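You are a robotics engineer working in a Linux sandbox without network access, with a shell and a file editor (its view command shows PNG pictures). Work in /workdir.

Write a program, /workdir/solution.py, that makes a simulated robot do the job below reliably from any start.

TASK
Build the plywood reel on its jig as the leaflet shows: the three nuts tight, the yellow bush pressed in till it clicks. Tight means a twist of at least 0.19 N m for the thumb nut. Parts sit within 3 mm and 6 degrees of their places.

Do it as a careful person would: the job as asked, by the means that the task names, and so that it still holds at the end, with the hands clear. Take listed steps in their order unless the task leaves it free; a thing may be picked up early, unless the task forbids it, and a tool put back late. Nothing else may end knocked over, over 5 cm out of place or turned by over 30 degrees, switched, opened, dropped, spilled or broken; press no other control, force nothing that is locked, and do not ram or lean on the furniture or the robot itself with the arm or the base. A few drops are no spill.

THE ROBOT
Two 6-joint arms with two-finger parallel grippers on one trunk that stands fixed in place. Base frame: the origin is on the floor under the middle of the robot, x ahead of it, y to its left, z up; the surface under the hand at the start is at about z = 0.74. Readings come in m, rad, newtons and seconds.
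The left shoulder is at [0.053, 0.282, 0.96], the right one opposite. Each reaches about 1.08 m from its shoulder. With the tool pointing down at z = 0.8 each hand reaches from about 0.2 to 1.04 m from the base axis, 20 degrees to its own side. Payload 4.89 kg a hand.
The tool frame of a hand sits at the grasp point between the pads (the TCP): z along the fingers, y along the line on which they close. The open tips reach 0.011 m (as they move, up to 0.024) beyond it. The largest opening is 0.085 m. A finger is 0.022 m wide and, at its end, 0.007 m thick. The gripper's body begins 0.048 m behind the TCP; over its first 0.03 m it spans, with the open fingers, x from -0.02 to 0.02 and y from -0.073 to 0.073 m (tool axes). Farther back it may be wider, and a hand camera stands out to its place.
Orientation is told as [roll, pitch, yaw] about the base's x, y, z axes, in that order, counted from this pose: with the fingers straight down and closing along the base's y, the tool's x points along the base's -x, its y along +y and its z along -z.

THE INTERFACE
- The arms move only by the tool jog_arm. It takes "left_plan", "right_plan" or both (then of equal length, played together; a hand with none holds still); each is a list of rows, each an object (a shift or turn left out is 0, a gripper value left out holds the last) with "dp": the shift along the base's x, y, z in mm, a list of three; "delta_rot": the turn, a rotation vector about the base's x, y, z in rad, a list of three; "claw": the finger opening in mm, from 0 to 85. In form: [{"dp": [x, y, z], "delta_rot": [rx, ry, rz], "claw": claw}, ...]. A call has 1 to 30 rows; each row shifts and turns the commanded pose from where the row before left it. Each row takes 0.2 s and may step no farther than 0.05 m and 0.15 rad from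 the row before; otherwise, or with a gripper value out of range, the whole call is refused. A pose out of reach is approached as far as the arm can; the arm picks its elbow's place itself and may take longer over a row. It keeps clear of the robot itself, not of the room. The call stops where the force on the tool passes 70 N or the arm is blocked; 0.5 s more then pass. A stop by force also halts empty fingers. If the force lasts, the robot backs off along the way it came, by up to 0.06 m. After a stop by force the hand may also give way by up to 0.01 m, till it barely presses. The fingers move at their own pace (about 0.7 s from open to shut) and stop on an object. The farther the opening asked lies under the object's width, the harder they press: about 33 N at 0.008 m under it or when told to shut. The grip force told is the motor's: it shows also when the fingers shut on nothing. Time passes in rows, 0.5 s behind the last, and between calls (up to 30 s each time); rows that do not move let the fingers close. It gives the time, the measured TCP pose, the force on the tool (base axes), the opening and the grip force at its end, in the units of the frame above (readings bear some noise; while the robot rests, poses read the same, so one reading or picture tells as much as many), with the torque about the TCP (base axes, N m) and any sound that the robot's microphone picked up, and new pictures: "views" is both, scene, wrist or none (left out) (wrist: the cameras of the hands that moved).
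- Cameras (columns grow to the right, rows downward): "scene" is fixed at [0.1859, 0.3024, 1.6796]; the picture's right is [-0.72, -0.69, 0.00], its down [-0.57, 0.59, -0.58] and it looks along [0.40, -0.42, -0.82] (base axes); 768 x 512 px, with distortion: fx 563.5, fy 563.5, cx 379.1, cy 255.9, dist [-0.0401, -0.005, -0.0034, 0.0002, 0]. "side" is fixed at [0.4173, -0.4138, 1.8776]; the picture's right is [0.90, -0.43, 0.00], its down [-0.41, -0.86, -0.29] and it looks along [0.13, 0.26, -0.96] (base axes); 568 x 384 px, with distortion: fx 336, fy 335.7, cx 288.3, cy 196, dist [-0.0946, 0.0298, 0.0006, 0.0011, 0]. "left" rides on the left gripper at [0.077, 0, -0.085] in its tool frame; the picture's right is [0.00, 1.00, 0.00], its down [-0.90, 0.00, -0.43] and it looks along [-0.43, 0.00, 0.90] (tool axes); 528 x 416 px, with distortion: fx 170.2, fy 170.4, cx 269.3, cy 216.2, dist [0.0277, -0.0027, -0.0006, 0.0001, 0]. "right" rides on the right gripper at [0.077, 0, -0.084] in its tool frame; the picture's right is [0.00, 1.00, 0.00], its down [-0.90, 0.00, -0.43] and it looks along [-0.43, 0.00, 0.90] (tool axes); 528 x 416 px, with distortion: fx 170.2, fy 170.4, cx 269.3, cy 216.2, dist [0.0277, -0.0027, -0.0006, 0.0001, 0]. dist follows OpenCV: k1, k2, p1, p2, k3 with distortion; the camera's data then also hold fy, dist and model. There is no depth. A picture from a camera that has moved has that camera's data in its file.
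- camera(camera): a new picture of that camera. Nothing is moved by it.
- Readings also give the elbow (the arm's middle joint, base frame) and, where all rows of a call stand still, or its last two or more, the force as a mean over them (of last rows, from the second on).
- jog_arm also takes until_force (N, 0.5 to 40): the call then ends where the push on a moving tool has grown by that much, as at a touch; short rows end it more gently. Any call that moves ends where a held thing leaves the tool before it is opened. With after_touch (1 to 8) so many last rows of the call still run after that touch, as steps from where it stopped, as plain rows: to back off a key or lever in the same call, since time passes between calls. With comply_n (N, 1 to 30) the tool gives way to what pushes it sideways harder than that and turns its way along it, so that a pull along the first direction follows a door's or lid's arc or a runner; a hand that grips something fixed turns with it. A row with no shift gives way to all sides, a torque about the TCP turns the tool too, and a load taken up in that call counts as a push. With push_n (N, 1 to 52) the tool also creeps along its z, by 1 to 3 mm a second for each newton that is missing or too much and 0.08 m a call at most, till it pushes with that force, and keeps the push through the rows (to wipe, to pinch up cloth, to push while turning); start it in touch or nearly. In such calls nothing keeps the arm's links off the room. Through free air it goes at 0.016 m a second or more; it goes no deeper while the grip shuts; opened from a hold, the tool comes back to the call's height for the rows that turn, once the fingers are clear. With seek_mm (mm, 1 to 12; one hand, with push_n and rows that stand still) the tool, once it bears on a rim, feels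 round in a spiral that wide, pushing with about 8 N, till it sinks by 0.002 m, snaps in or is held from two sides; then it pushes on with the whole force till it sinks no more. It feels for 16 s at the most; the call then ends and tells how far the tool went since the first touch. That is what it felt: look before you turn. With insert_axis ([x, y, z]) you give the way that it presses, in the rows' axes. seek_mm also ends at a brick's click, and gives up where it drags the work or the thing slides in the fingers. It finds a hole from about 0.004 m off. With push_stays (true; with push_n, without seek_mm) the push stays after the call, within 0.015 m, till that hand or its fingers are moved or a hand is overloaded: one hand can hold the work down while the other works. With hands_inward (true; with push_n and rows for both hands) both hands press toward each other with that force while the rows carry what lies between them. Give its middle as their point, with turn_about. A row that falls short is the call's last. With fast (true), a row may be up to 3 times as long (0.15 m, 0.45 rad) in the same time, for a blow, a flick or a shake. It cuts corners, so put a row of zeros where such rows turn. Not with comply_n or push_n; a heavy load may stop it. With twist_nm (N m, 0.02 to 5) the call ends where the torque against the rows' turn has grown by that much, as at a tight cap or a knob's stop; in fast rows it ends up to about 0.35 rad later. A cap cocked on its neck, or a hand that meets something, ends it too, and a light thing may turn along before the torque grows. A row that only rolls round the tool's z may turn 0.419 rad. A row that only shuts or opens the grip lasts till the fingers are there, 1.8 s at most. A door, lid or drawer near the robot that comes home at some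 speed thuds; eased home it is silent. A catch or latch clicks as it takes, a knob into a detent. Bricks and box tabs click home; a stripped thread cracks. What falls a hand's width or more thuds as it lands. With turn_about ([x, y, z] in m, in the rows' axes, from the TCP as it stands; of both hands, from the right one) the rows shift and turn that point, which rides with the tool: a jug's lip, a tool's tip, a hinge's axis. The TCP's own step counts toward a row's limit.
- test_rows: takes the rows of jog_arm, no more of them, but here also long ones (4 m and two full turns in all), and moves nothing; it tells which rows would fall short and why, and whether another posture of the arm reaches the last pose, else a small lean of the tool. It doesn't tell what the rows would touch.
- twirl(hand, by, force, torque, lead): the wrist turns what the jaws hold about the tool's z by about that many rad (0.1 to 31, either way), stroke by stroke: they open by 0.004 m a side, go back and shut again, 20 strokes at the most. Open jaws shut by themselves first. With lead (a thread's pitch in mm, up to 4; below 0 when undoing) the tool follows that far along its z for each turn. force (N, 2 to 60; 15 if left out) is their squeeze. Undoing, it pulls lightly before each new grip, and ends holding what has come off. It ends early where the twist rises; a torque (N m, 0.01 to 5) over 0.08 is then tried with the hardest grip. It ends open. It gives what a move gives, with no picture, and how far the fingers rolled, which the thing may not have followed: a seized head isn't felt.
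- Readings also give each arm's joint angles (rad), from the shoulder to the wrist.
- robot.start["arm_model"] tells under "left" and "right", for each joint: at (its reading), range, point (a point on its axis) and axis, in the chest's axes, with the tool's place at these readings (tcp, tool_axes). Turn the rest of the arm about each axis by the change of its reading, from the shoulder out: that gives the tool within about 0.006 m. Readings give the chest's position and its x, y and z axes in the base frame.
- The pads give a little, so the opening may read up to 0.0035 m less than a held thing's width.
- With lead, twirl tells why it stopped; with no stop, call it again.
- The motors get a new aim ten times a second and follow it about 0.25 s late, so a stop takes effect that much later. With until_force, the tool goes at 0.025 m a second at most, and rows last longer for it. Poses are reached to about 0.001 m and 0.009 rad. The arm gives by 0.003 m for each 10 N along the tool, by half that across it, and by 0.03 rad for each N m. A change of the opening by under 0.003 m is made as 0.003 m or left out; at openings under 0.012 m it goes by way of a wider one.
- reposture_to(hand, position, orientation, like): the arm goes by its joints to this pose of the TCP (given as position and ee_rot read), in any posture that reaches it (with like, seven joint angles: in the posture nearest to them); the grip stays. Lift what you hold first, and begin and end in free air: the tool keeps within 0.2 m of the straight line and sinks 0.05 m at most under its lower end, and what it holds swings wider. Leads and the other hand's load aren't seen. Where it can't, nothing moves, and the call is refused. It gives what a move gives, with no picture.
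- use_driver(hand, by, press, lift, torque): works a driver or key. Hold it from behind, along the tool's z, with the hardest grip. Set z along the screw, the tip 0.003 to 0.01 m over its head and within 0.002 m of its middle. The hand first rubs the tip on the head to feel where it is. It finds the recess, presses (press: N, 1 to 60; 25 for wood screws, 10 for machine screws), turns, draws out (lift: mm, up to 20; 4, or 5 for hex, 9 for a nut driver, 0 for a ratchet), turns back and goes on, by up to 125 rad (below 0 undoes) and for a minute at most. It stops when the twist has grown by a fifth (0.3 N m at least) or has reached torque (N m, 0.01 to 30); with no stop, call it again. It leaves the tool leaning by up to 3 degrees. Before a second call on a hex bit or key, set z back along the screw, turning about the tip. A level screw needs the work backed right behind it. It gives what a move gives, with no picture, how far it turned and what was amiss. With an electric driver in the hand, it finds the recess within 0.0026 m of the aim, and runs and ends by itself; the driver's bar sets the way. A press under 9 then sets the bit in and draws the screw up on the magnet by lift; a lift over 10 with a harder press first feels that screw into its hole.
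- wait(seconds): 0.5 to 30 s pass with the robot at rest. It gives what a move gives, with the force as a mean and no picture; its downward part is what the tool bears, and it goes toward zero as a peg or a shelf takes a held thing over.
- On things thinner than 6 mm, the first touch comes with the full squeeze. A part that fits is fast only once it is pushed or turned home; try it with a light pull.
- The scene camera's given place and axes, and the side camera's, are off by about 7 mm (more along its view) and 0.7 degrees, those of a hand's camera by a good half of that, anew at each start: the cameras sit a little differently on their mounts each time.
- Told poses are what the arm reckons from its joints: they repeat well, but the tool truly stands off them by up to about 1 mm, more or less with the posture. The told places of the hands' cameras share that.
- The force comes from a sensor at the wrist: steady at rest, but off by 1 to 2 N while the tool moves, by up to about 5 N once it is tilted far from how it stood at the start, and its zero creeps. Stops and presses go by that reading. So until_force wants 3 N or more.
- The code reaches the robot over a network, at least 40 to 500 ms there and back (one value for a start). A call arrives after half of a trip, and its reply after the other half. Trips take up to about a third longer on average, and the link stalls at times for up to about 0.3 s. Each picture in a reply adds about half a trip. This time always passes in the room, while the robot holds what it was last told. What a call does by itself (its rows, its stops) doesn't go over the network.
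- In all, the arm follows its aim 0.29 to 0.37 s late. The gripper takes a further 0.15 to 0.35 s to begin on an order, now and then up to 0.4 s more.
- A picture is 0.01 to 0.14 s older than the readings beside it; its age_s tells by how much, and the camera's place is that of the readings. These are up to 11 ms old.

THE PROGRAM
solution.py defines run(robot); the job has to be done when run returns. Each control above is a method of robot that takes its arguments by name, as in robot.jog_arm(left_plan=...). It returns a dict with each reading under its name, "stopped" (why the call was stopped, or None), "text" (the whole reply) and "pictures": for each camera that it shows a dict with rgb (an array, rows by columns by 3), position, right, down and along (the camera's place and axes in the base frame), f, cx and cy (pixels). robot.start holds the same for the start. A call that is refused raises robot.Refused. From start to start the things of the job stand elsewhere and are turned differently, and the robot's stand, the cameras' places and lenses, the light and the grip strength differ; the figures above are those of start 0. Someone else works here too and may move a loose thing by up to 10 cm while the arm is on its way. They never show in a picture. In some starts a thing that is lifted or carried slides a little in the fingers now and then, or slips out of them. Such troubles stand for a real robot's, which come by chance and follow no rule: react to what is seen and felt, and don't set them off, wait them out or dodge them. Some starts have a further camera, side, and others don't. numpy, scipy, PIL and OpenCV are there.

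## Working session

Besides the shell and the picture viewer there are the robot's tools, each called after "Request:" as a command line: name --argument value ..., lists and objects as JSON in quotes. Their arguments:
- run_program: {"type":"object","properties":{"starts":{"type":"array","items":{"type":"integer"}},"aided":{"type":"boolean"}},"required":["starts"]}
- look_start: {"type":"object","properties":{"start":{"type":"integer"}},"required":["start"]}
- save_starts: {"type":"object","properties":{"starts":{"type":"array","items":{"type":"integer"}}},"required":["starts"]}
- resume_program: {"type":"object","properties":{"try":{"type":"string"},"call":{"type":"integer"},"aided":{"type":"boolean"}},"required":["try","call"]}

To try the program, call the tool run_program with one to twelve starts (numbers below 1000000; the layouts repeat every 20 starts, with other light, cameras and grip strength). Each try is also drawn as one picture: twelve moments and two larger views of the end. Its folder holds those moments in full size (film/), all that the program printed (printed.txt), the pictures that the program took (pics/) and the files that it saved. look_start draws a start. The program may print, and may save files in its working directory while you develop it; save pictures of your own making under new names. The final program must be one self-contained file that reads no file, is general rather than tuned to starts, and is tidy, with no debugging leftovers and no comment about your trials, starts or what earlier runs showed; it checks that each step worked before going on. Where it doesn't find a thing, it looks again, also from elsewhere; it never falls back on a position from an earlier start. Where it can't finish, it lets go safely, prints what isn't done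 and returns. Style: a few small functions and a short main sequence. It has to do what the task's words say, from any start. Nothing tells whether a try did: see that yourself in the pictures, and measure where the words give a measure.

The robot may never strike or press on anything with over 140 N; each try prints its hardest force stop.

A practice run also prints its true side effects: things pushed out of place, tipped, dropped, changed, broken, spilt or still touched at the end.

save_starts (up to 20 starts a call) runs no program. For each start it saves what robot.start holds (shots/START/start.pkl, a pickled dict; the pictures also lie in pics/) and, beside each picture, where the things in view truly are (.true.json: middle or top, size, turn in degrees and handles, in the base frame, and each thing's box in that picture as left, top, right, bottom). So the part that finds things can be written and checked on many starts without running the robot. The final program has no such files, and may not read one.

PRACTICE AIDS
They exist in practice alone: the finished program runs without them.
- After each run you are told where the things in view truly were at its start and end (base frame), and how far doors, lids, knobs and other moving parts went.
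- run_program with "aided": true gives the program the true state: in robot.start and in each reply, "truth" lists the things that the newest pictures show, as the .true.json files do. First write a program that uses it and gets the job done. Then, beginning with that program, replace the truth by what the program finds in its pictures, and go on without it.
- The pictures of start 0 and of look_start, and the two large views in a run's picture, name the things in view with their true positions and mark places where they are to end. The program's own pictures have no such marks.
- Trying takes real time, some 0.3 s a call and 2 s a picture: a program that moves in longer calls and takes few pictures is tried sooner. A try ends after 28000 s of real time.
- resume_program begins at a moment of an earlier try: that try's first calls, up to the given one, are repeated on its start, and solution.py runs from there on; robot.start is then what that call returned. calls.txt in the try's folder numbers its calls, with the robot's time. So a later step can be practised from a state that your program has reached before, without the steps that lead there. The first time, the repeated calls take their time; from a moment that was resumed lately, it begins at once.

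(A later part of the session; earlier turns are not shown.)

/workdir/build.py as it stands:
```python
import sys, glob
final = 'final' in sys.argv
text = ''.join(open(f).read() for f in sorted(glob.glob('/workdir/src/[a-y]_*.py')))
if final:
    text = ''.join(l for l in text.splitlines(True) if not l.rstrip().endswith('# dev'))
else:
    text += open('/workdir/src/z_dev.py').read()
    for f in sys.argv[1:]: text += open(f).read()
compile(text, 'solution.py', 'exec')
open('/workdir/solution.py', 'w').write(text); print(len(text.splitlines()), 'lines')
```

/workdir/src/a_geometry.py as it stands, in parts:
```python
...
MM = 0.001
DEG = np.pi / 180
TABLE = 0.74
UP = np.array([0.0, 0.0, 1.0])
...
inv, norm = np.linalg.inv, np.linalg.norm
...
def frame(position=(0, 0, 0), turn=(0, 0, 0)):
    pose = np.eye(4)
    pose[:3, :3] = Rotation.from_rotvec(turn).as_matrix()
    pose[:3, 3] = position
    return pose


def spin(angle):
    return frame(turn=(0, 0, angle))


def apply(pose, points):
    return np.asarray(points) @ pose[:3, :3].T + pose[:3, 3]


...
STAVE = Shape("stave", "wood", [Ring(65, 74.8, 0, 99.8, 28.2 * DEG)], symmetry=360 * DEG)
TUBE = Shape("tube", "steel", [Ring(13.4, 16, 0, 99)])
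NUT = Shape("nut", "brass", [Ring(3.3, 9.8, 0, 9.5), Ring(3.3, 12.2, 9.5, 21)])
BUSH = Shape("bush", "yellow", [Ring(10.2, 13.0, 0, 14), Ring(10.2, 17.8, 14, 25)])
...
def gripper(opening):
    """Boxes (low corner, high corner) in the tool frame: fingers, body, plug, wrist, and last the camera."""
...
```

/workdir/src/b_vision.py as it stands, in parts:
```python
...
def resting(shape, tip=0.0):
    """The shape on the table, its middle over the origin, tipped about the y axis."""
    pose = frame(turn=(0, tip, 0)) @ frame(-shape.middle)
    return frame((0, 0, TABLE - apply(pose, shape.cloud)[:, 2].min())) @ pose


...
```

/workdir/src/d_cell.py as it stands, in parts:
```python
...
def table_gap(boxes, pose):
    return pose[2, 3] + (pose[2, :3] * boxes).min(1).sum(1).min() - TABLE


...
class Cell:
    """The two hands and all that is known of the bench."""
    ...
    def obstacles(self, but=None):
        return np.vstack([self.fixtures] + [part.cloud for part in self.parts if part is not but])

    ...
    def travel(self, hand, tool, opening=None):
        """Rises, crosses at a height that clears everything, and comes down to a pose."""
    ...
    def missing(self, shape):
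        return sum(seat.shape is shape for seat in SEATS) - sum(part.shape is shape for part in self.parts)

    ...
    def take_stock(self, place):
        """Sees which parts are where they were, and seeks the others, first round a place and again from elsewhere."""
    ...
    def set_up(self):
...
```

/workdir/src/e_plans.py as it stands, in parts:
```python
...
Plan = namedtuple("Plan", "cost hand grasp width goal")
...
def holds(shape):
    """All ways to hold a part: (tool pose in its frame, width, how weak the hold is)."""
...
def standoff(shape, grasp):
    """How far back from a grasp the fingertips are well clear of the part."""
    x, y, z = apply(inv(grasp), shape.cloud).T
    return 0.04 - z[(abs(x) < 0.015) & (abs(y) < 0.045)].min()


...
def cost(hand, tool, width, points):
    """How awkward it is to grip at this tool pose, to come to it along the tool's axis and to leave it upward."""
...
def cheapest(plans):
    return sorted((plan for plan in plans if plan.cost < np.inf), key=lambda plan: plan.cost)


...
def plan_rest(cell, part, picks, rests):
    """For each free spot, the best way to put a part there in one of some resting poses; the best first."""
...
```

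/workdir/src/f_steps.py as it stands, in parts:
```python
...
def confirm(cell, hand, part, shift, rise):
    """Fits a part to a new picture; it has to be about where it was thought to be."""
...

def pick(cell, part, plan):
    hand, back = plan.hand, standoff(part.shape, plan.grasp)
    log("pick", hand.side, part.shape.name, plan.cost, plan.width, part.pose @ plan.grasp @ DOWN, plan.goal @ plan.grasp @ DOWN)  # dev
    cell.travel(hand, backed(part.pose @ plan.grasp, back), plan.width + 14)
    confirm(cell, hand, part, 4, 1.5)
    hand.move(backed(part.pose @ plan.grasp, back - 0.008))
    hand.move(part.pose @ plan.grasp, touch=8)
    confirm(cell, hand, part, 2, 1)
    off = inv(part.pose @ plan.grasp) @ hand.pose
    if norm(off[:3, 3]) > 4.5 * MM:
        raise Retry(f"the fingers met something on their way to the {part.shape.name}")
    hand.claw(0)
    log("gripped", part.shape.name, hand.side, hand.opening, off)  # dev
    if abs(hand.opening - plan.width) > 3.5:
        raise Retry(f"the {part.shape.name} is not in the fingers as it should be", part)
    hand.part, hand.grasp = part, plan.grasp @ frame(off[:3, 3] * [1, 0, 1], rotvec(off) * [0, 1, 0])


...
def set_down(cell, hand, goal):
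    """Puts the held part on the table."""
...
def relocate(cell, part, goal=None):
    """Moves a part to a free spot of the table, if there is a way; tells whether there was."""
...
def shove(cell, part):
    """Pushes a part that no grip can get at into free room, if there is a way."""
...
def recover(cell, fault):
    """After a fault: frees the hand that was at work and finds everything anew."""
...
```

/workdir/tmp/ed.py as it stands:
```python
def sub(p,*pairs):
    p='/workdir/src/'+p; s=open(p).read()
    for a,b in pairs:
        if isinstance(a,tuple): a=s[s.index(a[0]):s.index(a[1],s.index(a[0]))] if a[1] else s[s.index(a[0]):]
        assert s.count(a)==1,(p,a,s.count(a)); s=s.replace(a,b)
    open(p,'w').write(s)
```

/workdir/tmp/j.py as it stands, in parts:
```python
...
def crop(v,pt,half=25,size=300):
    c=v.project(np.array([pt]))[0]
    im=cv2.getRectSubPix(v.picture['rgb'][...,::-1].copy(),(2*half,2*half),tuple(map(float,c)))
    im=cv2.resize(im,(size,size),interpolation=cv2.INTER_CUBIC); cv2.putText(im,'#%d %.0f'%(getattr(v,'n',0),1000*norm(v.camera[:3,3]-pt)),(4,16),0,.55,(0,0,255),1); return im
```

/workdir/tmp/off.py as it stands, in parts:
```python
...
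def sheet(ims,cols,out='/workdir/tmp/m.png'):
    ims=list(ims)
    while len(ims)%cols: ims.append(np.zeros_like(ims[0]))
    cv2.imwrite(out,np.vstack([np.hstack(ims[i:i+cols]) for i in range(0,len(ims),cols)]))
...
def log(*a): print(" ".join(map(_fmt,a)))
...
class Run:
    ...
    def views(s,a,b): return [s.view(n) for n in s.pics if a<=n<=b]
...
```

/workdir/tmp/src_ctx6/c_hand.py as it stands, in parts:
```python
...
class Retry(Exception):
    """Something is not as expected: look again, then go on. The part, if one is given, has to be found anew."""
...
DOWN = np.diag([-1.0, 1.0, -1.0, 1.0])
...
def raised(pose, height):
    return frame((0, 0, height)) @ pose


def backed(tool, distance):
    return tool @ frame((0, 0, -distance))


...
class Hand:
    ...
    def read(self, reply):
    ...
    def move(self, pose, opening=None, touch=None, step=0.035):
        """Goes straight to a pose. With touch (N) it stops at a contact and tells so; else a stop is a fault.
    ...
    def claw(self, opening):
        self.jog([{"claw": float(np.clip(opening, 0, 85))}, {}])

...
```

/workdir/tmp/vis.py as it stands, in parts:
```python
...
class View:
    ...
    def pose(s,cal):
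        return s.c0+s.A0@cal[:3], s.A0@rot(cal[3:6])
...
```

View /workdir/tmp/m.png

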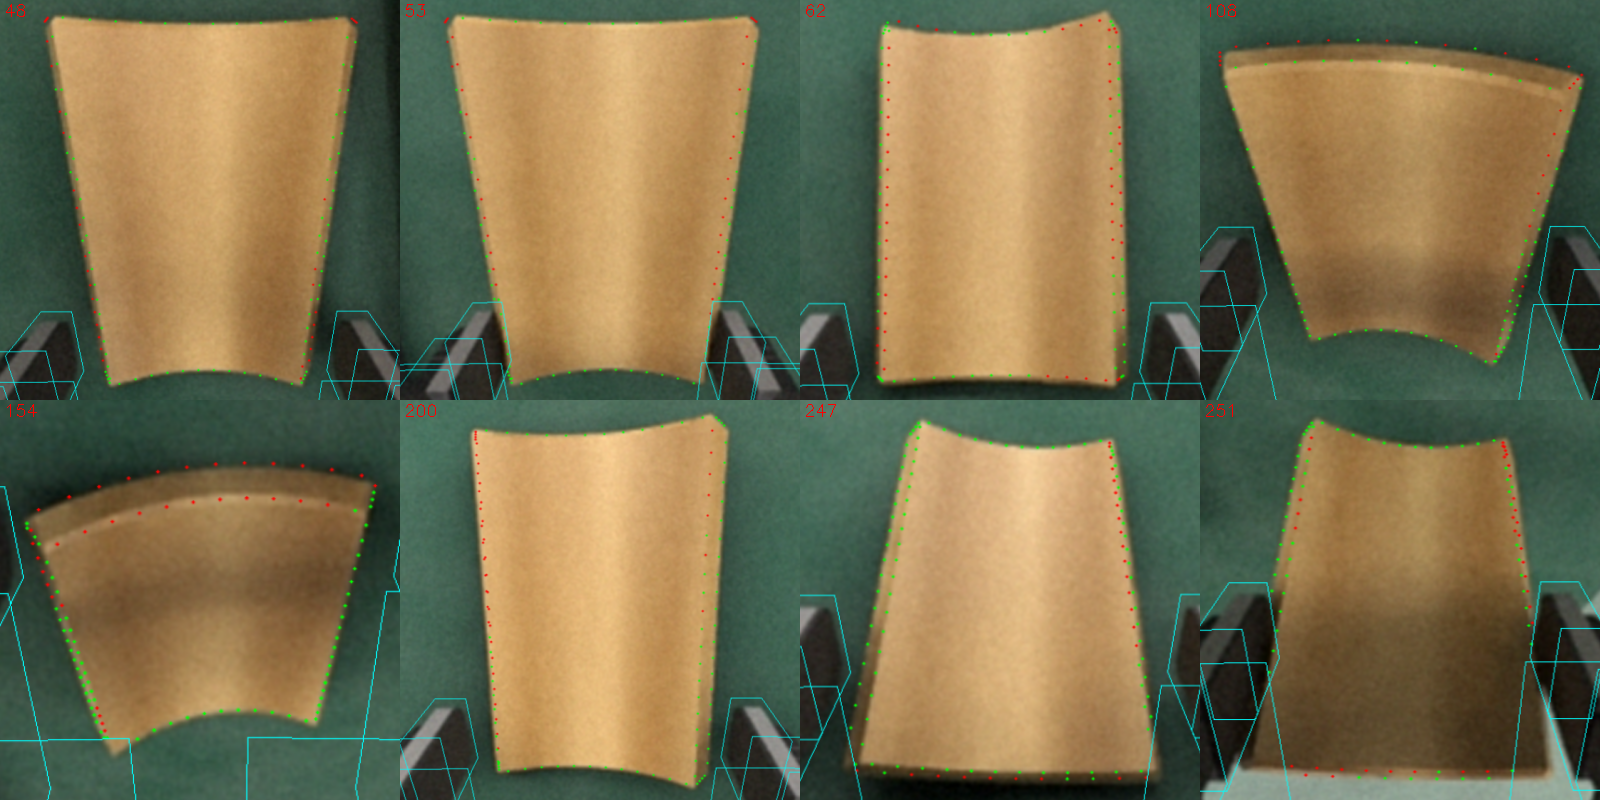

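```bash
cd /workdir; cat runs/01[678]_*/log.txt runs/020*/log.txt | grep gripped | awk '{ if ($4=="upper") print "flange",$7; else print $4,$6 }' | sort | awk '{k=$1" "int($2*2+.5)/2; c[k]++} END {for (k in c) print k,c[k]}' | sort -k1,1 -k2,2n | tr '\n' ';'
cat > tmp/x3.py <<'E'
exec(open('tmp/ed.py').read())
sub('f_steps.py',(('def pick(cell, part, plan):','    hand.claw(0)'),'''def grounded(tool, width):
    """A wide grip near the table is made with both fingertips on it, as a lying stave's edges are that low."""
    across = tool[:3, 1]
    if width < 60 or table_gap(gripper(width), tool) > 6 * MM or abs(across[2]) > 0.18:
        return tool
    tool = frame(tool[:3, 3], np.cross(across, across * [1, 1, 0])) @ frame(-tool[:3, 3]) @ tool
    return raised(tool, -table_gap(gripper(width), tool) - 1 * MM)


def pick(cell, part, plan):
    hand, back = plan.hand, standoff(part.shape, plan.grasp)
    log("pick", hand.side, part.shape.name, plan.cost, plan.width, part.pose @ plan.grasp @ DOWN, plan.goal @ plan.grasp @ DOWN)  # dev
    cell.travel(hand, backed(part.pose @ plan.grasp, back), plan.width + 14)
    confirm(cell, hand, part, 4, 1.5)
    grasp = inv(part.pose) @ grounded(part.pose @ plan.grasp, plan.width)
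    hand.move(backed(part.pose @ grasp, back - 0.008))
    hand.move(part.pose @ grasp, touch=8)
    confirm(cell, hand, part, 2, 1)
    off = inv(part.pose @ grasp) @ hand.pose
    if norm(off[:3, 3]) > 4.5 * MM:
        raise Retry(f"the fingers met something on their way to the {part.shape.name}")
'''),
('''hand.opening, off)  # dev
    if abs(hand.opening - plan.width) > 3.5:''','''hand.opening, off, hand.force)  # dev
    if not -2 < hand.opening - plan.width < 3.5:'''),
('part, plan.grasp @ frame(off[:3, 3]','part, grasp @ frame(off[:3, 3]'))
E
python3 tmp/x3.py
cat > tmp/t_lay.py <<'E'


def _dev(robot):
    """Practice: lay parts on their sides on purpose, forget them, find them and stand them up again."""
    cell, troubles = Cell(robot), (Retry, robot.Refused)
    cell.set_up()
    rng = np.random.default_rng(int(cell.jig[0, 3] * 1e5))
    names = {NUT: "thumb nut", BUSH: "arbor bush", TUBE: "arbor tube", STAVE: "barrel stave"}
    order = [NUT, STAVE, NUT, STAVE, BUSH, TUBE]
    for k, shape in enumerate(order):
        try:
            parts = [p for p in cell.parts if p.shape is shape and p.pose[2, 2] > 0.99]
            part = parts[rng.integers(len(parts))]
            points = cell.obstacles(part)
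            picks = cheapest(Plan(cost(h, part.pose @ g, w, points) + weak, h, g, w, None) for g, w, weak in holds(shape) for h in cell.hands)
            sides = [resting(shape, np.pi / 2) @ spin(a * DEG) for a in (range(0, 360, 30) if not shape.symmetry else [180 * (k == 3 and rng.random() < .5)])]
            if shape is STAVE: sides = [frame((0, 0, TABLE - apply(s, shape.cloud)[:, 2].min())) @ frame(-apply(s, shape.middle) * [1, 1, 0]) @ s for s in sides]
            plans = plan_rest(cell, part, picks, sides)
            if not plans:
                log("CANNOT LAY", shape.name); continue
            plan = plans[rng.integers(len(plans))]
            for _ in range(30):
                mid = apply(plan.goal, shape.middle) * [1, 1, 0]
                goal = frame(mid, rng.uniform(-np.pi, np.pi) * UP) @ frame(-mid) @ plan.goal
                if cost(plan.hand, goal @ plan.grasp, plan.width, points) < np.inf:
                    plan = plan._replace(goal=goal); break
            log("LAY", shape.name, plan.goal)
            pick(cell, part, plan)
            try:
                set_down(cell, plan.hand, plan.goal)
            except Retry as e:
                log("lay fault", e)
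            cell.parts.remove(part)
            cell.take_stock(part.middle + [0.05, 0.05, 0])
            for _ in range(4):
                part = min((p for p in cell.parts if p.shape is shape), key=lambda p: p.pose[2, 2])
                T = [t for t in cell.hands[0].reply.get("truth", []) + cell.hands[1].reply.get("truth", []) if t["name"] == names[shape]]
                t = min(T, key=lambda t: norm(part.middle - t["centre"]), default=None)
                log("STATE", shape.name, part.middle, np.arccos(part.pose[2, 2]) / DEG, t and (t["centre"], t["tilt"]), cell.missing(shape))
                if part.pose[2, 2] > 0.99: break
                try:
                    if not relocate(cell, part):
                        shove(cell, part); raise Retry("stuck", part)
                except troubles as e:
                    log("RETRY", e); print("RETRY", shape.name, e)
                    recover(cell, e)
        except troubles as e:
            log("RETRY outer", e); print("outer", shape.name, e)
            recover(cell, e)
E
python3 build.py tmp/t_lay.py; python3 - <<'E'
exec(open('/workdir/tmp/off.py').read())
t=frame((.6,.5,.7585),(0,0,0))@frame(turn=(0.12,0,0))@frame(turn=(0,.5,0))@DOWN
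g=grounded(t,70.7); print(g[:3,1],g[:3,3]*1000,table_gap(gripper(70.7),g))
E
```

```text
bush 35.5 19;bush 36 11;flange 35.5 7;flange 36 23;nut 24.5 37;nut 25 65;stave 11 118;stave 11.5 56;stave 18.5 1;stave 68 2;stave 69 1;stave 70 4;stave 70.5 3;stave 71 3;tube 31.5 21;tube 32 12;1546 lines
[0. 1. 0.] [600.   500.   757.89] -0.0010000000000000009
```

Request:
run_program --starts '[124,125,126,127]' --aided true

```text
start 124: the program ran to its end; ended at 3412 s after 1132 calls; force stops 0; side effects: none; picture: runs/021_start124/film.png
truly, at the start (base frame, m): barrel stave middle [0.623, 0.345, 0.796], turned 0.0 degrees; barrel stave middle [0.623, 0.245, 0.796], turned 0.0 degrees; barrel stave middle [0.685, 0.345, 0.796], turned 0.0 degrees; barrel stave middle [0.685, 0.245, 0.796], turned 0.0 degrees; barrel stave middle [0.747, 0.345, 0.796], turned 0.0 degrees; barrel stave middle [0.747, 0.245, 0.796], turned 0.0 degrees; arbor tube middle [0.578, 0.394, 0.79], turned -26.0 degrees; upper reel flange middle [0.722, -0.377, 0.759], turned 22.0 degrees; thumb nut middle [0.505, -0.048, 0.75], turned 34.0 degrees; thumb nut middle [0.559, -0.182, 0.75], turned 58.0 degrees; thumb nut middle [0.509, -0.233, 0.75], turned 155.0 degrees; arbor bush middle [0.803, 0.471, 0.752], turned 138.0 degrees; lower reel flange middle [0.675, 0.0, 0.818], turned -90.0 degrees
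truly, at the end (base frame, m): barrel stave middle [0.623, 0.345, 0.796], turned 0.0 degrees; barrel stave middle [0.91, -0.49, 0.79], turned 60.0 degrees; barrel stave middle [0.685, 0.345, 0.796], turned 0.0 degrees; barrel stave middle [0.685, 0.245, 0.796], turned 0.0 degrees; barrel stave middle [0.747, 0.345, 0.796], turned 0.0 degrees; barrel stave middle [0.747, 0.245, 0.796], turned 0.0 degrees; arbor tube middle [0.684, 0.5, 0.79], turned 153.0 degrees; upper reel flange middle [0.722, -0.377, 0.759], turned 22.0 degrees; thumb nut middle [0.505, -0.048, 0.75], turned 34.0 degrees; thumb nut middle [0.595, 0.495, 0.752], turned -86.0 degrees; thumb nut middle [1.14, -0.451, 0.753], turned 95.0 degrees; arbor bush middle [0.789, 0.521, 0.752], turned 142.0 degrees
RETRY nut stuck
RETRY nut stuck
RETRY nut stuck
RETRY nut stuck
RETRY nut stuck
RETRY nut stuck
RETRY nut the nut is not where it was
RETRY nut stuck
outer bush the bush is not where it was
retries 9 real 3279 s

start 125: the program ran to its end; ended at 2858 s after 871 calls; force stops 0; side effects: none; picture: runs/021_start125/film.png
truly, at the start (base frame, m): barrel stave middle [0.673, 0.295, 0.796], turned 0.0 degrees; barrel stave middle [0.673, 0.195, 0.796], turned 0.0 degrees; barrel stave middle [0.735, 0.295, 0.796], turned 0.0 degrees; barrel stave middle [0.735, 0.195, 0.796], turned 0.0 degrees; barrel stave middle [0.797, 0.295, 0.796], turned 0.0 degrees; barrel stave middle [0.797, 0.195, 0.796], turned 0.0 degrees; arbor tube middle [0.554, -0.06, 0.79], turned 21.0 degrees; upper reel flange middle [0.744, -0.324, 0.759], turned 4.0 degrees; thumb nut middle [0.565, -0.262, 0.75], turned -56.0 degrees; thumb nut middle [0.561, -0.175, 0.75], turned 139.0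 degrees; thumb nut middle [0.562, -0.468, 0.75], turned 77.0 degrees; arbor bush middle [0.722, 0.418, 0.752], turned 11.0 degrees; lower reel flange middle [0.725, -0.05, 0.818], turned -90.0 degrees
truly, at the end (base frame, m): barrel stave middle [0.673, 0.295, 0.796], turned 0.0 degrees; barrel stave middle [0.639, 0.455, 0.79], turned 0.0 degrees; barrel stave middle [0.735, 0.295, 0.796], turned 0.0 degrees; barrel stave middle [0.735, 0.195, 0.796], turned 0.0 degrees; barrel stave middle [0.797, 0.295, 0.796], turned 0.0 degrees; barrel stave middle [0.797, 0.195, 0.796], turned 0.0 degrees; arbor tube middle [0.554, -0.06, 0.79], turned 21.0 degrees; upper reel flange middle [0.744, -0.324, 0.759], turned 4.0 degrees; thumb nut middle [0.688, -0.626, 0.75], turned -55.0 degrees; thumb nut middle [0.561, -0.175, 0.75], turned 139.0 degrees; thumb nut middle [0.64, -0.535, 0.75], turned 75.0 degrees; arbor bush middle [0.864, 0.413, 0.758], turned 13.0 degrees
outer stave the stave is not where it was
RETRY nut the nut is not where it was
RETRY stave the stave slipped out of the fingers
492, in run
    (_dev if "_dev" in globals() else _run)(_Spy(robot))
    ~~~~~~~~~~~~~~~~~~~~~~~~~~~~~~~~~~~~~~~^^^^^^^^^^^^^
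  File "solution.py", line 1533, in _dev
    part = min((p for p in cell.parts if p.shape is shape), key=lambda p: p.pose[2, 2])
ValueError: min() iterable argument is empty

retries 3 real 2781 s

start 126: the program ran to its end; ended at 2577 s after 907 calls; force stops 0; side effects: none; picture: runs/021_start126/film.png
truly, at the start (base frame, m): barrel stave middle [0.623, 0.295, 0.796], turned 0.0 degrees; barrel stave middle [0.623, 0.195, 0.796], turned 0.0 degrees; barrel stave middle [0.685, 0.295, 0.796], turned 0.0 degrees; barrel stave middle [0.685, 0.195, 0.796], turned 0.0 degrees; barrel stave middle [0.747, 0.295, 0.796], turned 0.0 degrees; barrel stave middle [0.747, 0.195, 0.796], turned 0.0 degrees; arbor tube middle [0.534, 0.125, 0.79], turned 24.0 degrees; upper reel flange middle [0.755, -0.366, 0.759], turned -90.0 degrees; thumb nut middle [0.509, -0.084, 0.75], turned 83.0 degrees; thumb nut middle [0.518, -0.265, 0.75], turned -31.0 degrees; thumb nut middle [0.52, -0.189, 0.75], turned -31.0 degrees; arbor bush middle [0.566, 0.213, 0.752], turned -68.0 degrees; lower reel flange middle [0.675, -0.05, 0.818], turned -90.0 degrees; leaflet middle [0.984, 0.085, 0.873], turned -77.0 degrees
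truly, at the end (base frame, m): barrel stave middle [0.623, 0.295, 0.796], turned 0.0 degrees; barrel stave middle [0.623, 0.195, 0.796], turned 0.0 degrees; barrel stave middle [0.685, 0.295, 0.796], turned 0.0 degrees; barrel stave middle [0.685, 0.195, 0.796], turned 0.0 degrees; barrel stave middle [0.747, 0.295, 0.796], turned 0.0 degrees; barrel stave middle [0.747, 0.195, 0.796], turned 0.0 degrees; arbor tube middle [0.597, -0.264, 0.79], turned 155.0 degrees; upper reel flange middle [0.755, -0.366, 0.759], turned -90.0 degrees; thumb nut middle [1.005, -0.269, 0.753], turned -7.0 degrees; thumb nut middle [0.518, -0.265, 0.75], turned -31.0 degrees; thumb nut middle [0.52, -0.189, 0.75], turned -31.0 degrees; arbor bush middle [0.597, -0.49, 0.752], turned 117.0 degrees; lower reel flange middle [0.675, -0.05, 0.818], turned -90.0 degrees
outer nut the nut is not where it was
RETRY nut stuck
RETRY nut stuck
RETRY nut stuck
RETRY nut stuck
retries 5 real 2640 s

start 127: the program ran to its end; ended at 2029 s after 720 calls; force stops 0; side effects: none; picture: runs/021_start127/film.png
truly, at the start (base frame, m): barrel stave middle [0.623, 0.195, 0.796], turned 0.0 degrees; barrel stave middle [0.623, 0.095, 0.796], turned 0.0 degrees; barrel stave middle [0.685, 0.195, 0.796], turned 0.0 degrees; barrel stave middle [0.685, 0.095, 0.796], turned 0.0 degrees; barrel stave middle [0.747, 0.195, 0.796], turned 0.0 degrees; barrel stave middle [0.747, 0.095, 0.796], turned 0.0 degrees; arbor tube middle [0.54, 0.083, 0.79], turned -178.0 degrees; upper reel flange middle [0.8, -0.56, 0.759], turned 159.0 degrees; thumb nut middle [0.76, -0.305, 0.75], turned -166.0 degrees; thumb nut middle [0.599, -0.448, 0.75], turned 9.0 degrees; thumb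 nut middle [0.554, -0.5, 0.75], turned -31.0 degrees; arbor bush middle [0.906, 0.173, 0.752], turned -18.0 degrees; lower reel flange middle [0.675, -0.15, 0.818], turned -90.0 degrees; leaflet middle [0.922, -0.14, 0.873], turned -93.0 degrees
truly, at the end (base frame, m): barrel stave middle [0.623, 0.195, 0.796], turned 0.0 degrees; barrel stave middle [0.623, 0.095, 0.796], turned 0.0 degrees; barrel stave middle [0.685, 0.195, 0.796], turned 0.0 degrees; barrel stave middle [0.685, 0.095, 0.796], turned 0.0 degrees; barrel stave middle [0.747, 0.195, 0.796], turned 0.0 degrees; barrel stave middle [0.747, 0.095, 0.796], turned 0.0 degrees; arbor tube middle [0.54, 0.083, 0.79], turned -178.0 degrees; upper reel flange middle [0.8, -0.56, 0.759], turned 159.0 degrees; thumb nut middle [0.638, -0.401, 0.753], turned -25.0 degrees; thumb nut middle [0.59, 0.365, 0.753], turned 90.0 degrees; thumb nut middle [0.554, -0.5, 0.75], turned -31.0 degrees; arbor bush middle [0.906, 0.173, 0.752], turned -18.0 degrees
RETRY nut stuck
RETRY nut the nut is not where it was
RETRY nut the nut is not where it was
outer stave the stave is not where it was
RETRY nut the left arm did not get where it was sent
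outer nut the left arm did not get where it was sent
^^^^^^
  File "solution.py", line 1200, in release
    hand.move(backed(hand.pose, back))
    ~~~~~~~~~^^^^^^^^^^^^^^^^^^^^^^^^^
  File "solution.py", line 618, in move
    raise Retry(f"the {self.side} arm did not get where it was sent")
<run_path>.Retry: the left arm did not get where it was sent

retries 6 real 2078 s
```

```bash
cd /workdir; for s in 124 125 126 127; do echo == $s; grep -E "LAY|STATE|RETRY|plan_move|shove|lay fault|best fit" runs/021_start$s/log.txt | cut -c1-150; done | head -230
```

```text
== 124
#50 t117 LAY nut <1145.5 -444.1 752.2|3.9 -89.9 3.9>
#67 t185 lay fault the nut is not where it was
#93 t237 best fit nut [1.137 -0.452 0.750] 131.59 0.37 0.69
#104 t288 best fit nut [1.129 -0.452 0.756] 128.87 0.38 0.80
#104 t288 STATE nut [1.129 -0.452 0.756] 128.87 ((1.14 -0.45 0.75) 90) 0
#104 t288 plan_move nut [1.129 -0.452 0.756] 0 0
#104 t288 RETRY stuck
#131 t356 best fit nut [1.141 -0.451 0.751] 169.84 0.41 0.60
#142 t405 best fit nut [1.134 -0.451 0.751] 119.63 0.42 0.69
#142 t405 STATE nut [1.134 -0.451 0.751] 119.63 ((1.14 -0.45 0.75) 90) 0
#142 t405 plan_move nut [1.134 -0.451 0.751] 0 0
#142 t405 RETRY stuck
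#169 t472 best fit nut [1.135 -0.452 0.749] 64.15 0.35 0.63
#180 t518 best fit nut [1.134 -0.452 0.751] 130.57 0.38 0.72
#180 t518 STATE nut [1.134 -0.452 0.751] 130.57 ((1.14 -0.45 0.75) 90) 0
#180 t518 plan_move nut [1.134 -0.452 0.751] 0 0
#180 t518 RETRY stuck
#207 t588 best fit nut [1.139 -0.452 0.752] 170.96 0.42 0.65
#218 t635 best fit nut [1.140 -0.452 0.751] 171.71 0.41 0.65
#244 t700 best fit nut [1.138 -0.451 0.748] 103.20 0.47 0.72
#255 t749 best fit nut [1.132 -0.452 0.753] 137.12 0.49 0.77
#255 t749 STATE nut [1.132 -0.452 0.753] 137.12 ((1.14 -0.45 0.75) 90) 0
#255 t749 plan_move nut [1.132 -0.452 0.753] 0 0
#255 t749 RETRY stuck
#282 t817 best fit nut [1.137 -0.450 0.750] 118.67 0.43 0.69
#293 t867 best fit nut [1.138 -0.452 0.750] 123.39 0.43 0.70
#293 t867 LAY stave <975.2 -445.6 814.8|-86.4 56.3 86.4>
#335 t987 best fit stave [0.953 -0.400 0.750] 89.19 0.61 0.72
#346 t1041 best fit stave [0.954 -0.400 0.749] 89.74 0.64 0.75
#346 t1041 STATE stave [0.954 -0.400 0.749] 89.74 ((0.95 -0.40 0.75) 90) 0
#346 t1041 plan_move stave [0.954 -0.400 0.749] 23 12
#362 t1106 STATE stave [0.910 -0.490 0.790] 0.21 ((0.91 -0.49 0.79) 0) 0
#362 t1106 LAY nut <602.5 492.7 752.2|-101.5 41.0 101.5>
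#403 t1212 best fit nut [0.595 0.501 0.753] 167.37 0.35 0.46
#419 t1265 best fit nut [0.596 0.499 0.750] 173.63 0.42 0.52
#443 t1327 best fit nut [0.596 0.499 0.750] 10.59 0.41 0.56
#459 t1376 best fit nut [0.596 0.501 0.751] 95.68 0.40 0.57
#483 t1440 best fit nut [0.594 0.499 0.752] 173.60 0.32 0.48
#499 t1494 best fit nut [0.595 0.500 0.752] 95.54 0.40 0.57
#499 t1494 STATE nut [1.138 -0.452 0.750] 123.39 ((1.14 -0.45 0.75) 90) 0
#499 t1494 plan_move nut [1.138 -0.452 0.750] 0 0
#499 t1494 RETRY stuck
#524 t1561 best fit nut [1.135 -0.453 0.748] 22.76 0.39 0.59
#538 t1616 best fit nut [1.136 -0.450 0.750] 103.54 0.42 0.65
#564 t1685 best fit nut [1.140 -0.452 0.749] 7.22 0.39 0.55
#578 t1737 best fit nut [1.132 -0.452 0.753] 137.06 0.49 0.73
#578 t1737 STATE nut [1.132 -0.452 0.753] 137.06 ((1.14 -0.45 0.75) 90) 0
#578 t1737 plan_move nut [1.132 -0.452 0.753] 0 0
#578 t1737 RETRY stuck
#605 t1804 best fit nut [1.137 -0.453 0.743] 28.63 0.38 0.55
#619 t1853 best fit nut [1.139 -0.451 0.748] 58.06 0.44 0.76
#619 t1853 STATE nut [0.595 0.500 0.752] 95.54 ((0.59 0.50 0.75) 90) 0
#619 t1853 plan_move nut [0.595 0.500 0.752] 58 0
#635 t1907 RETRY the nut is not where it was
#660 t1953 best fit nut [0.596 0.491 0.749] 21.11 0.39 0.54
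#676 t2009 best fit nut [0.595 0.494 0.752] 95.72 0.40 0.57
#700 t2074 best fit nut [0.595 0.495 0.750] 174.08 0.39 0.51
#716 t2128 best fit nut [0.594 0.492 0.752] 93.95 0.39 0.55
#740 t2191 best fit nut [0.595 0.493 0.752] 174.81 0.32 0.47
#756 t2246 best fit nut [0.594 0.492 0.752] 95.50 0.37 0.53
#756 t2246 STATE nut [1.139 -0.451 0.748] 58.06 ((1.14 -0.45 0.75) 90) 1
#756 t2246 plan_move nut [1.139 -0.451 0.748] 0 0
#756 t2246 RETRY stuck
#781 t2311 best fit nut [0.596 0.490 0.754] 157.15 0.36 0.47
#797 t2362 best fit nut [0.595 0.492 0.752] 93.41 0.39 0.56
#821 t2430 best fit nut [1.140 -0.451 0.748] 8.91 0.40 0.57
#835 t2474 best fit nut [1.137 -0.451 0.748] 107.25 0.47 0.72
#835 t2474 best fit nut [0.595 0.494 0.751] 177.73 0.40 0.51
#851 t2539 best fit nut [0.595 0.492 0.752] 92.79 0.40 0.56
#875 t2600 best fit nut [0.596 0.492 0.753] 164.56 0.35 0.51
#891 t2651 best fit nut [0.594 0.493 0.752] 94.76 0.38 0.54
#891 t2651 CANNOT LAY stave
#891 t2651 LAY bush <966.4 404.8 757.8|29.5 -92.4 -65.3>
#894 t2687 RETRY outer the bush is not where it was
#919 t2736 best fit bush [0.789 0.520 0.752] 2.99 0.70 0.90
#932 t2784 best fit bush [0.789 0.520 0.753] 1.54 0.72 0.92
#932 t2784 best fit nut [0.595 0.494 0.751] 178.90 0.38 0.47
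#947 t2846 best fit nut [0.595 0.492 0.752] 93.98 0.38 0.53
#971 t2905 best fit nut [0.595 0.495 0.749] 173.99 0.39 0.51
#987 t2953 best fit nut [0.597 0.494 0.750] 173.51 0.40 0.49
#1011 t3015 best fit nut [0.596 0.493 0.748] 13.06 0.34 0.54
#1027 t3068 best fit nut [0.593 0.493 0.753] 109.10 0.38 0.55
#1027 t3068 LAY tube <1018.5 364.1 756.0|-85.2 57.4 85.2>
#1066 t3182 best fit tube [0.903 0.055 0.787] 125.74 0.25 0.40
#1079 t3238 best fit tube [0.918 0.006 0.752] 88.46 0.33 0.56
#1103 t3304 best fit tube [0.963 0.422 0.785] 149.77 0.17 0.26
#1116 t3355 best fit tube [1.001 0.409 0.755] 89.90 0.45 0.73
#1116 t3355 STATE tube [1.001 0.409 0.755] 89.90 ((1.00 0.41 0.76) 90) 0
#1116 t3355 plan_move tube [1.001 0.409 0.755] 111 23
#1132 t3412 STATE tube [0.685 0.499 0.788] 0.10 ((0.68 0.50 0.79) 0) 0
== 125
#50 t132 LAY nut <1010.4 -443.8 752.2|5.3 -89.9 5.3>
#93 t256 best fit stave [0.797 0.195 0.795] 0.22 0.74 0.88
#106 t318 best fit stave [0.797 0.195 0.796] 0.49 0.75 0.87
#106 t318 best fit nut [1.000 -0.447 0.749] 132.99 0.48 0.68
#119 t381 best fit nut [1.000 -0.447 0.748] 132.27 0.42 0.60
#145 t455 best fit nut [1.003 -0.444 0.749] 173.49 0.41 0.55
#156 t501 best fit nut [1.004 -0.445 0.748] 174.39 0.40 0.50
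#182 t574 best fit nut [0.998 -0.448 0.750] 123.36 0.37 0.71
#193 t621 best fit nut [0.999 -0.448 0.749] 89.61 0.36 0.55
#193 t621 STATE nut [0.561 -0.175 0.750] 0.06 ((0.56 -0.17 0.75) 0) 1
#193 t621 LAY stave <800.5 500.9 814.8|52.1 78.6 -52.1>
#198 t666 RETRY outer the stave is not where it was
#223 t720 best fit stave [0.673 0.295 0.795] 0.68 0.73 0.85
#236 t781 best fit stave [0.673 0.295 0.796] 0.58 0.73 0.85
#236 t781 best fit nut [1.003 -0.445 0.750] 169.80 0.37 0.55
#249 t845 best fit nut [1.003 -0.444 0.747] 91.07 0.39 0.56
#275 t920 best fit nut [1.001 -0.445 0.752] 169.04 0.40 0.54
#286 t972 best fit nut [1.001 -0.446 0.750] 98.76 0.40 0.57
#312 t1046 best fit nut [0.996 -0.443 0.753] 17.04 0.31 0.56
#323 t1102 best fit nut [0.997 -0.446 0.751] 60.46 0.34 0.53
#323 t1102 LAY nut <636.7 -525.0 752.2|82.7 -59.5 82.7>
#364 t1223 best fit nut [0.643 -0.537 0.748] 174.09 0.42 0.52
#375 t1267 best fit nut [0.640 -0.536 0.752] 87.59 0.48 0.68
#401 t1341 best fit nut [1.002 -0.444 0.750] 172.25 0.39 0.53
#412 t1385 best fit nut [1.002 -0.445 0.748] 98.97 0.38 0.53
#438 t1457 best fit nut [0.640 -0.532 0.755] 118.46 0.44 0.61
#449 t1501 best fit nut [0.640 -0.535 0.752] 87.75 0.46 0.65
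#449 t1501 best fit nut [0.998 -0.444 0.751] 21.98 0.34 0.60
#460 t1560 best fit nut [0.998 -0.446 0.752] 102.39 0.35 0.54
#460 t1560 STATE nut [0.640 -0.535 0.752] 87.75 ((0.64 -0.54 0.75) 90) 1
#460 t1560 plan_move nut [0.640 -0.535 0.752] 75 29
#467 t1601 RETRY the nut is not where it was
#494 t1660 best fit nut [1.008 -0.445 0.747] 155.37 0.43 0.55
#505 t1706 best fit nut [0.999 -0.445 0.750] 126.95 0.41 0.58
#531 t1782 best fit nut [1.002 -0.445 0.751] 174.06 0.39 0.53
#542 t1827 best fit nut [1.000 -0.446 0.752] 99.65 0.38 0.54
#568 t1895 best fit nut [0.642 -0.540 0.747] 166.10 0.41 0.51
#579 t1939 best fit nut [0.640 -0.536 0.752] 87.87 0.46 0.65
#579 t1939 best fit nut [0.997 -0.444 0.753] 18.87 0.32 0.58
#590 t1997 best fit nut [1.002 -0.446 0.752] 89.34 0.44 0.70
#590 t1997 STATE nut [1.002 -0.446 0.752] 89.34 ((1.00 -0.45 0.75) 90) 0
#590 t1997 plan_move nut [1.002 -0.446 0.752] 15 27
#605 t2046 STATE nut [0.640 -0.536 0.752] 87.87 ((0.64 -0.54 0.75) 90) 0
#605 t2046 plan_move nut [0.640 -0.536 0.752] 76 27
#621 t2086 STATE nut [0.561 -0.175 0.750] 0.06 ((0.56 -0.17 0.75) 0) 0
#621 t2086 LAY stave <960.5 360.4 682.7|-64.6 -72.2 -64.6>
#662 t2194 best fit stave [0.955 0.412 0.749] 89.63 0.69 0.86
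#675 t2249 best fit stave [0.955 0.412 0.749] 89.88 0.69 0.87
#675 t2249 STATE stave [0.955 0.412 0.749] 89.88 ((0.95 0.41 0.75) 90) 0
#675 t2249 plan_move stave [0.955 0.412 0.749] 98 21
#685 t2298 RETRY the stave slipped out of the fingers
#710 t2348 best fit stave [0.820 0.434 0.749] 90.71 0.66 0.86
#723 t2410 best fit stave [0.820 0.434 0.748] 89.64 0.69 0.88
#723 t2410 STATE stave [0.820 0.434 0.748] 89.64 ((0.82 0.43 0.75) 90) 0
#723 t2410 plan_move stave [0.820 0.434 0.748] 110 21
#739 t2470 STATE stave [0.673 0.295 0.796] 0.58 ((0.67 0.29 0.80) 0) 0
#739 t2470 LAY bush <867.8 397.8 757.8|-59.7 -74.9 -59.7>
#778 t2559 best fit bush [0.862 0.415 0.760] 155.80 0.34 0.41
#793 t2612 best fit bush [0.860 0.413 0.755] 84.47 0.36 0.50
#817 t2679 best fit bush [0.862 0.413 0.762] 171.10 0.33 0.42
#832 t2732 best fit bush [0.859 0.412 0.757] 85.55 0.36 0.50
#856 t2806 best fit bush [0.862 0.415 0.761] 144.52 0.34 0.42
#871 t2858 best fit bush [0.863 0.414 0.757] 84.96 0.35 0.47
== 126
#50 t106 LAY nut <685.7 -569.5 752.2|72.2 67.4 -72.2>
#55 t150 RETRY outer the nut is not where it was
#82 t196 best fit nut [0.499 -0.034 0.749] 4.27 0.68 0.89
#94 t234 best fit nut [0.499 -0.035 0.750] 2.49 0.67 0.88
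#94 t234 CANNOT LAY stave
#94 t234 LAY nut <869.5 -544.5 752.2|-87.7 55.2 87.7>
#103 t284 lay fault the nut slipped out of the fingers
#129 t329 best fit nut [1.008 -0.275 0.741] 15.21 0.38 0.53
#140 t374 best fit nut [1.010 -0.274 0.743] 119.79 0.40 0.57
#166 t437 best fit nut [1.005 -0.269 0.748] 126.91 0.45 0.63
#177 t480 best fit nut [1.003 -0.270 0.749] 127.23 0.42 0.58
#203 t544 best fit nut [1.002 -0.272 0.749] 131.69 0.45 0.68
#214 t587 best fit nut [1.003 -0.272 0.747] 135.73 0.44 0.61
#214 t587 STATE nut [1.003 -0.272 0.747] 135.73 ((1.00 -0.27 0.75) 90) 0
#214 t587 plan_move nut [1.003 -0.272 0.747] 0 0
#214 t587 RETRY stuck
#241 t650 best fit nut [1.004 -0.270 0.749] 126.09 0.47 0.66
#252 t690 best fit nut [1.004 -0.270 0.748] 126.98 0.42 0.59
#278 t754 best fit nut [1.006 -0.270 0.750] 9.51 0.39 0.52
#289 t798 best fit nut [1.004 -0.270 0.754] 98.44 0.42 0.61
#315 t860 best fit nut [1.003 -0.272 0.748] 131.32 0.44 0.66
#326 t904 best fit nut [1.003 -0.272 0.747] 136.38 0.42 0.59
#326 t904 STATE nut [1.003 -0.272 0.747] 136.38 ((1.00 -0.27 0.75) 90) 0
#326 t904 plan_move nut [1.003 -0.272 0.747] 0 0
#326 t904 RETRY stuck
#353 t973 best fit nut [1.013 -0.278 0.740] 21.56 0.39 0.55
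#364 t1020 best fit nut [1.012 -0.276 0.742] 105.25 0.40 0.57
#390 t1088 best fit nut [1.003 -0.274 0.740] 32.51 0.41 0.53
#401 t1130 best fit nut [1.003 -0.274 0.740] 29.86 0.36 0.47
#427 t1195 best fit nut [1.002 -0.272 0.750] 134.26 0.46 0.70
#438 t1237 best fit nut [1.000 -0.270 0.751] 136.90 0.44 0.61
#438 t1237 STATE nut [1.000 -0.270 0.751] 136.90 ((1.00 -0.27 0.75) 90) 0
#438 t1237 plan_move nut [1.000 -0.270 0.751] 2 0
#438 t1237 RETRY stuck
#465 t1301 best fit nut [1.005 -0.272 0.749] 125.27 0.42 0.67
#476 t1342 best fit nut [1.005 -0.271 0.753] 90.96 0.45 0.65
#502 t1403 best fit nut [1.001 -0.270 0.752] 46.08 0.43 0.60
#513 t1444 best fit nut [1.002 -0.270 0.753] 96.49 0.41 0.58
#539 t1503 best fit nut [1.002 -0.271 0.750] 130.25 0.46 0.70
#550 t1544 best fit nut [1.003 -0.271 0.749] 89.35 0.43 0.61
#550 t1544 STATE nut [1.003 -0.271 0.749] 89.35 ((1.00 -0.27 0.75) 90) 0
#550 t1544 plan_move nut [1.003 -0.271 0.749] 0 0
#550 t1544 RETRY stuck
#577 t1612 best fit nut [1.005 -0.270 0.748] 126.10 0.46 0.64
#588 t1655 best fit nut [1.003 -0.270 0.748] 127.53 0.43 0.60
#614 t1716 best fit nut [1.005 -0.270 0.748] 126.97 0.44 0.62
#625 t1754 best fit nut [1.003 -0.270 0.748] 130.51 0.41 0.58
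#651 t1814 best fit nut [0.998 -0.270 0.754] 139.17 0.40 0.61
#662 t1858 best fit nut [1.000 -0.271 0.749] 135.64 0.40 0.56
#662 t1858 CANNOT LAY stave
#662 t1858 LAY bush <1101.2 -304.4 757.8|112.4 26.7 -112.4>
#704 t1969 best fit bush [1.091 -0.311 0.750] 35.96 0.41 0.62
#715 t2009 best fit bush [1.091 -0.310 0.750] 77.70 0.38 0.54
#741 t2072 best fit bush [1.086 -0.310 0.759] 141.27 0.47 0.67
#752 t2112 best fit bush [1.086 -0.310 0.758] 143.11 0.43 0.60
#778 t2176 best fit bush [1.086 -0.309 0.755] 33.36 0.24 0.64
#789 t2216 best fit bush [1.088 -0.309 0.759] 90.50 0.40 0.77
#789 t2216 STATE bush [1.088 -0.309 0.759] 90.50 ((1.09 -0.31 0.76) 90) 0
#789 t2216 plan_move bush [1.088 -0.309 0.759] 24 38
#804 t2267 STATE bush [0.595 -0.490 0.752] 0.01 ((0.60 -0.49 0.75) 0) 0
#804 t2267 LAY tube <566.7 -305.6 756.0|-43.0 82.3 43.0>
#821 t2327 lay fault the tube is not where it was
#845 t2370 best fit tube [0.594 -0.266 0.755] 90.66 0.40 0.63
#856 t2413 best fit tube [0.594 -0.267 0.755] 89.26 0.38 0.64
#882 t2475 best fit tube [0.594 -0.267 0.756] 89.39 0.37 0.59
#893 t2521 best fit tube [0.594 -0.267 0.756] 89.22 0.39 0.64
#893 t2521 STATE tube [0.594 -0.267 0.756] 89.22 ((0.59 -0.27 0.76) 90) 0
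#893 t2521 plan_move tube [0.594 -0.267 0.756] 471 46
#907 t2577 STATE tube [0.596 -0.265 0.789] 0.03 ((0.60 -0.26 0.79) 180) 0
== 127
#50 t109 LAY nut <1008.1 268.3 752.2|-100.8 70.0 122.3>
#89 t224 best fit nut [0.999 0.276 0.749] 8.83 0.41 0.60
#102 t271 best fit nut [0.998 0.278 0.750] 38.50 0.38 0.58
#126 t330 best fit nut [1.001 0.274 0.750] 166.51 0.41 0.54
```

```bash
cd /workdir; cat > tmp/x1.py <<'E'
exec(open('/workdir/tmp/j.py').read())
ims=[]
for name,a,b,pt,h in [('021_start124',444,459,(.595,.5,.7525),24),('021_start125',365,375,(.64,-.535,.7525),24),('021_start125',779,793,(.864,.413,.758),36),('021_start126',846,856,(.594,-.267,.756),62)]:
    R=Run(name); V=R.views(a,b)
    ims+=[crop(v,np.array(pt),h,320) for v in V[:5]]
sheet(ims,5)
E
python3 tmp/x1.py
```

```text
(no output)
```

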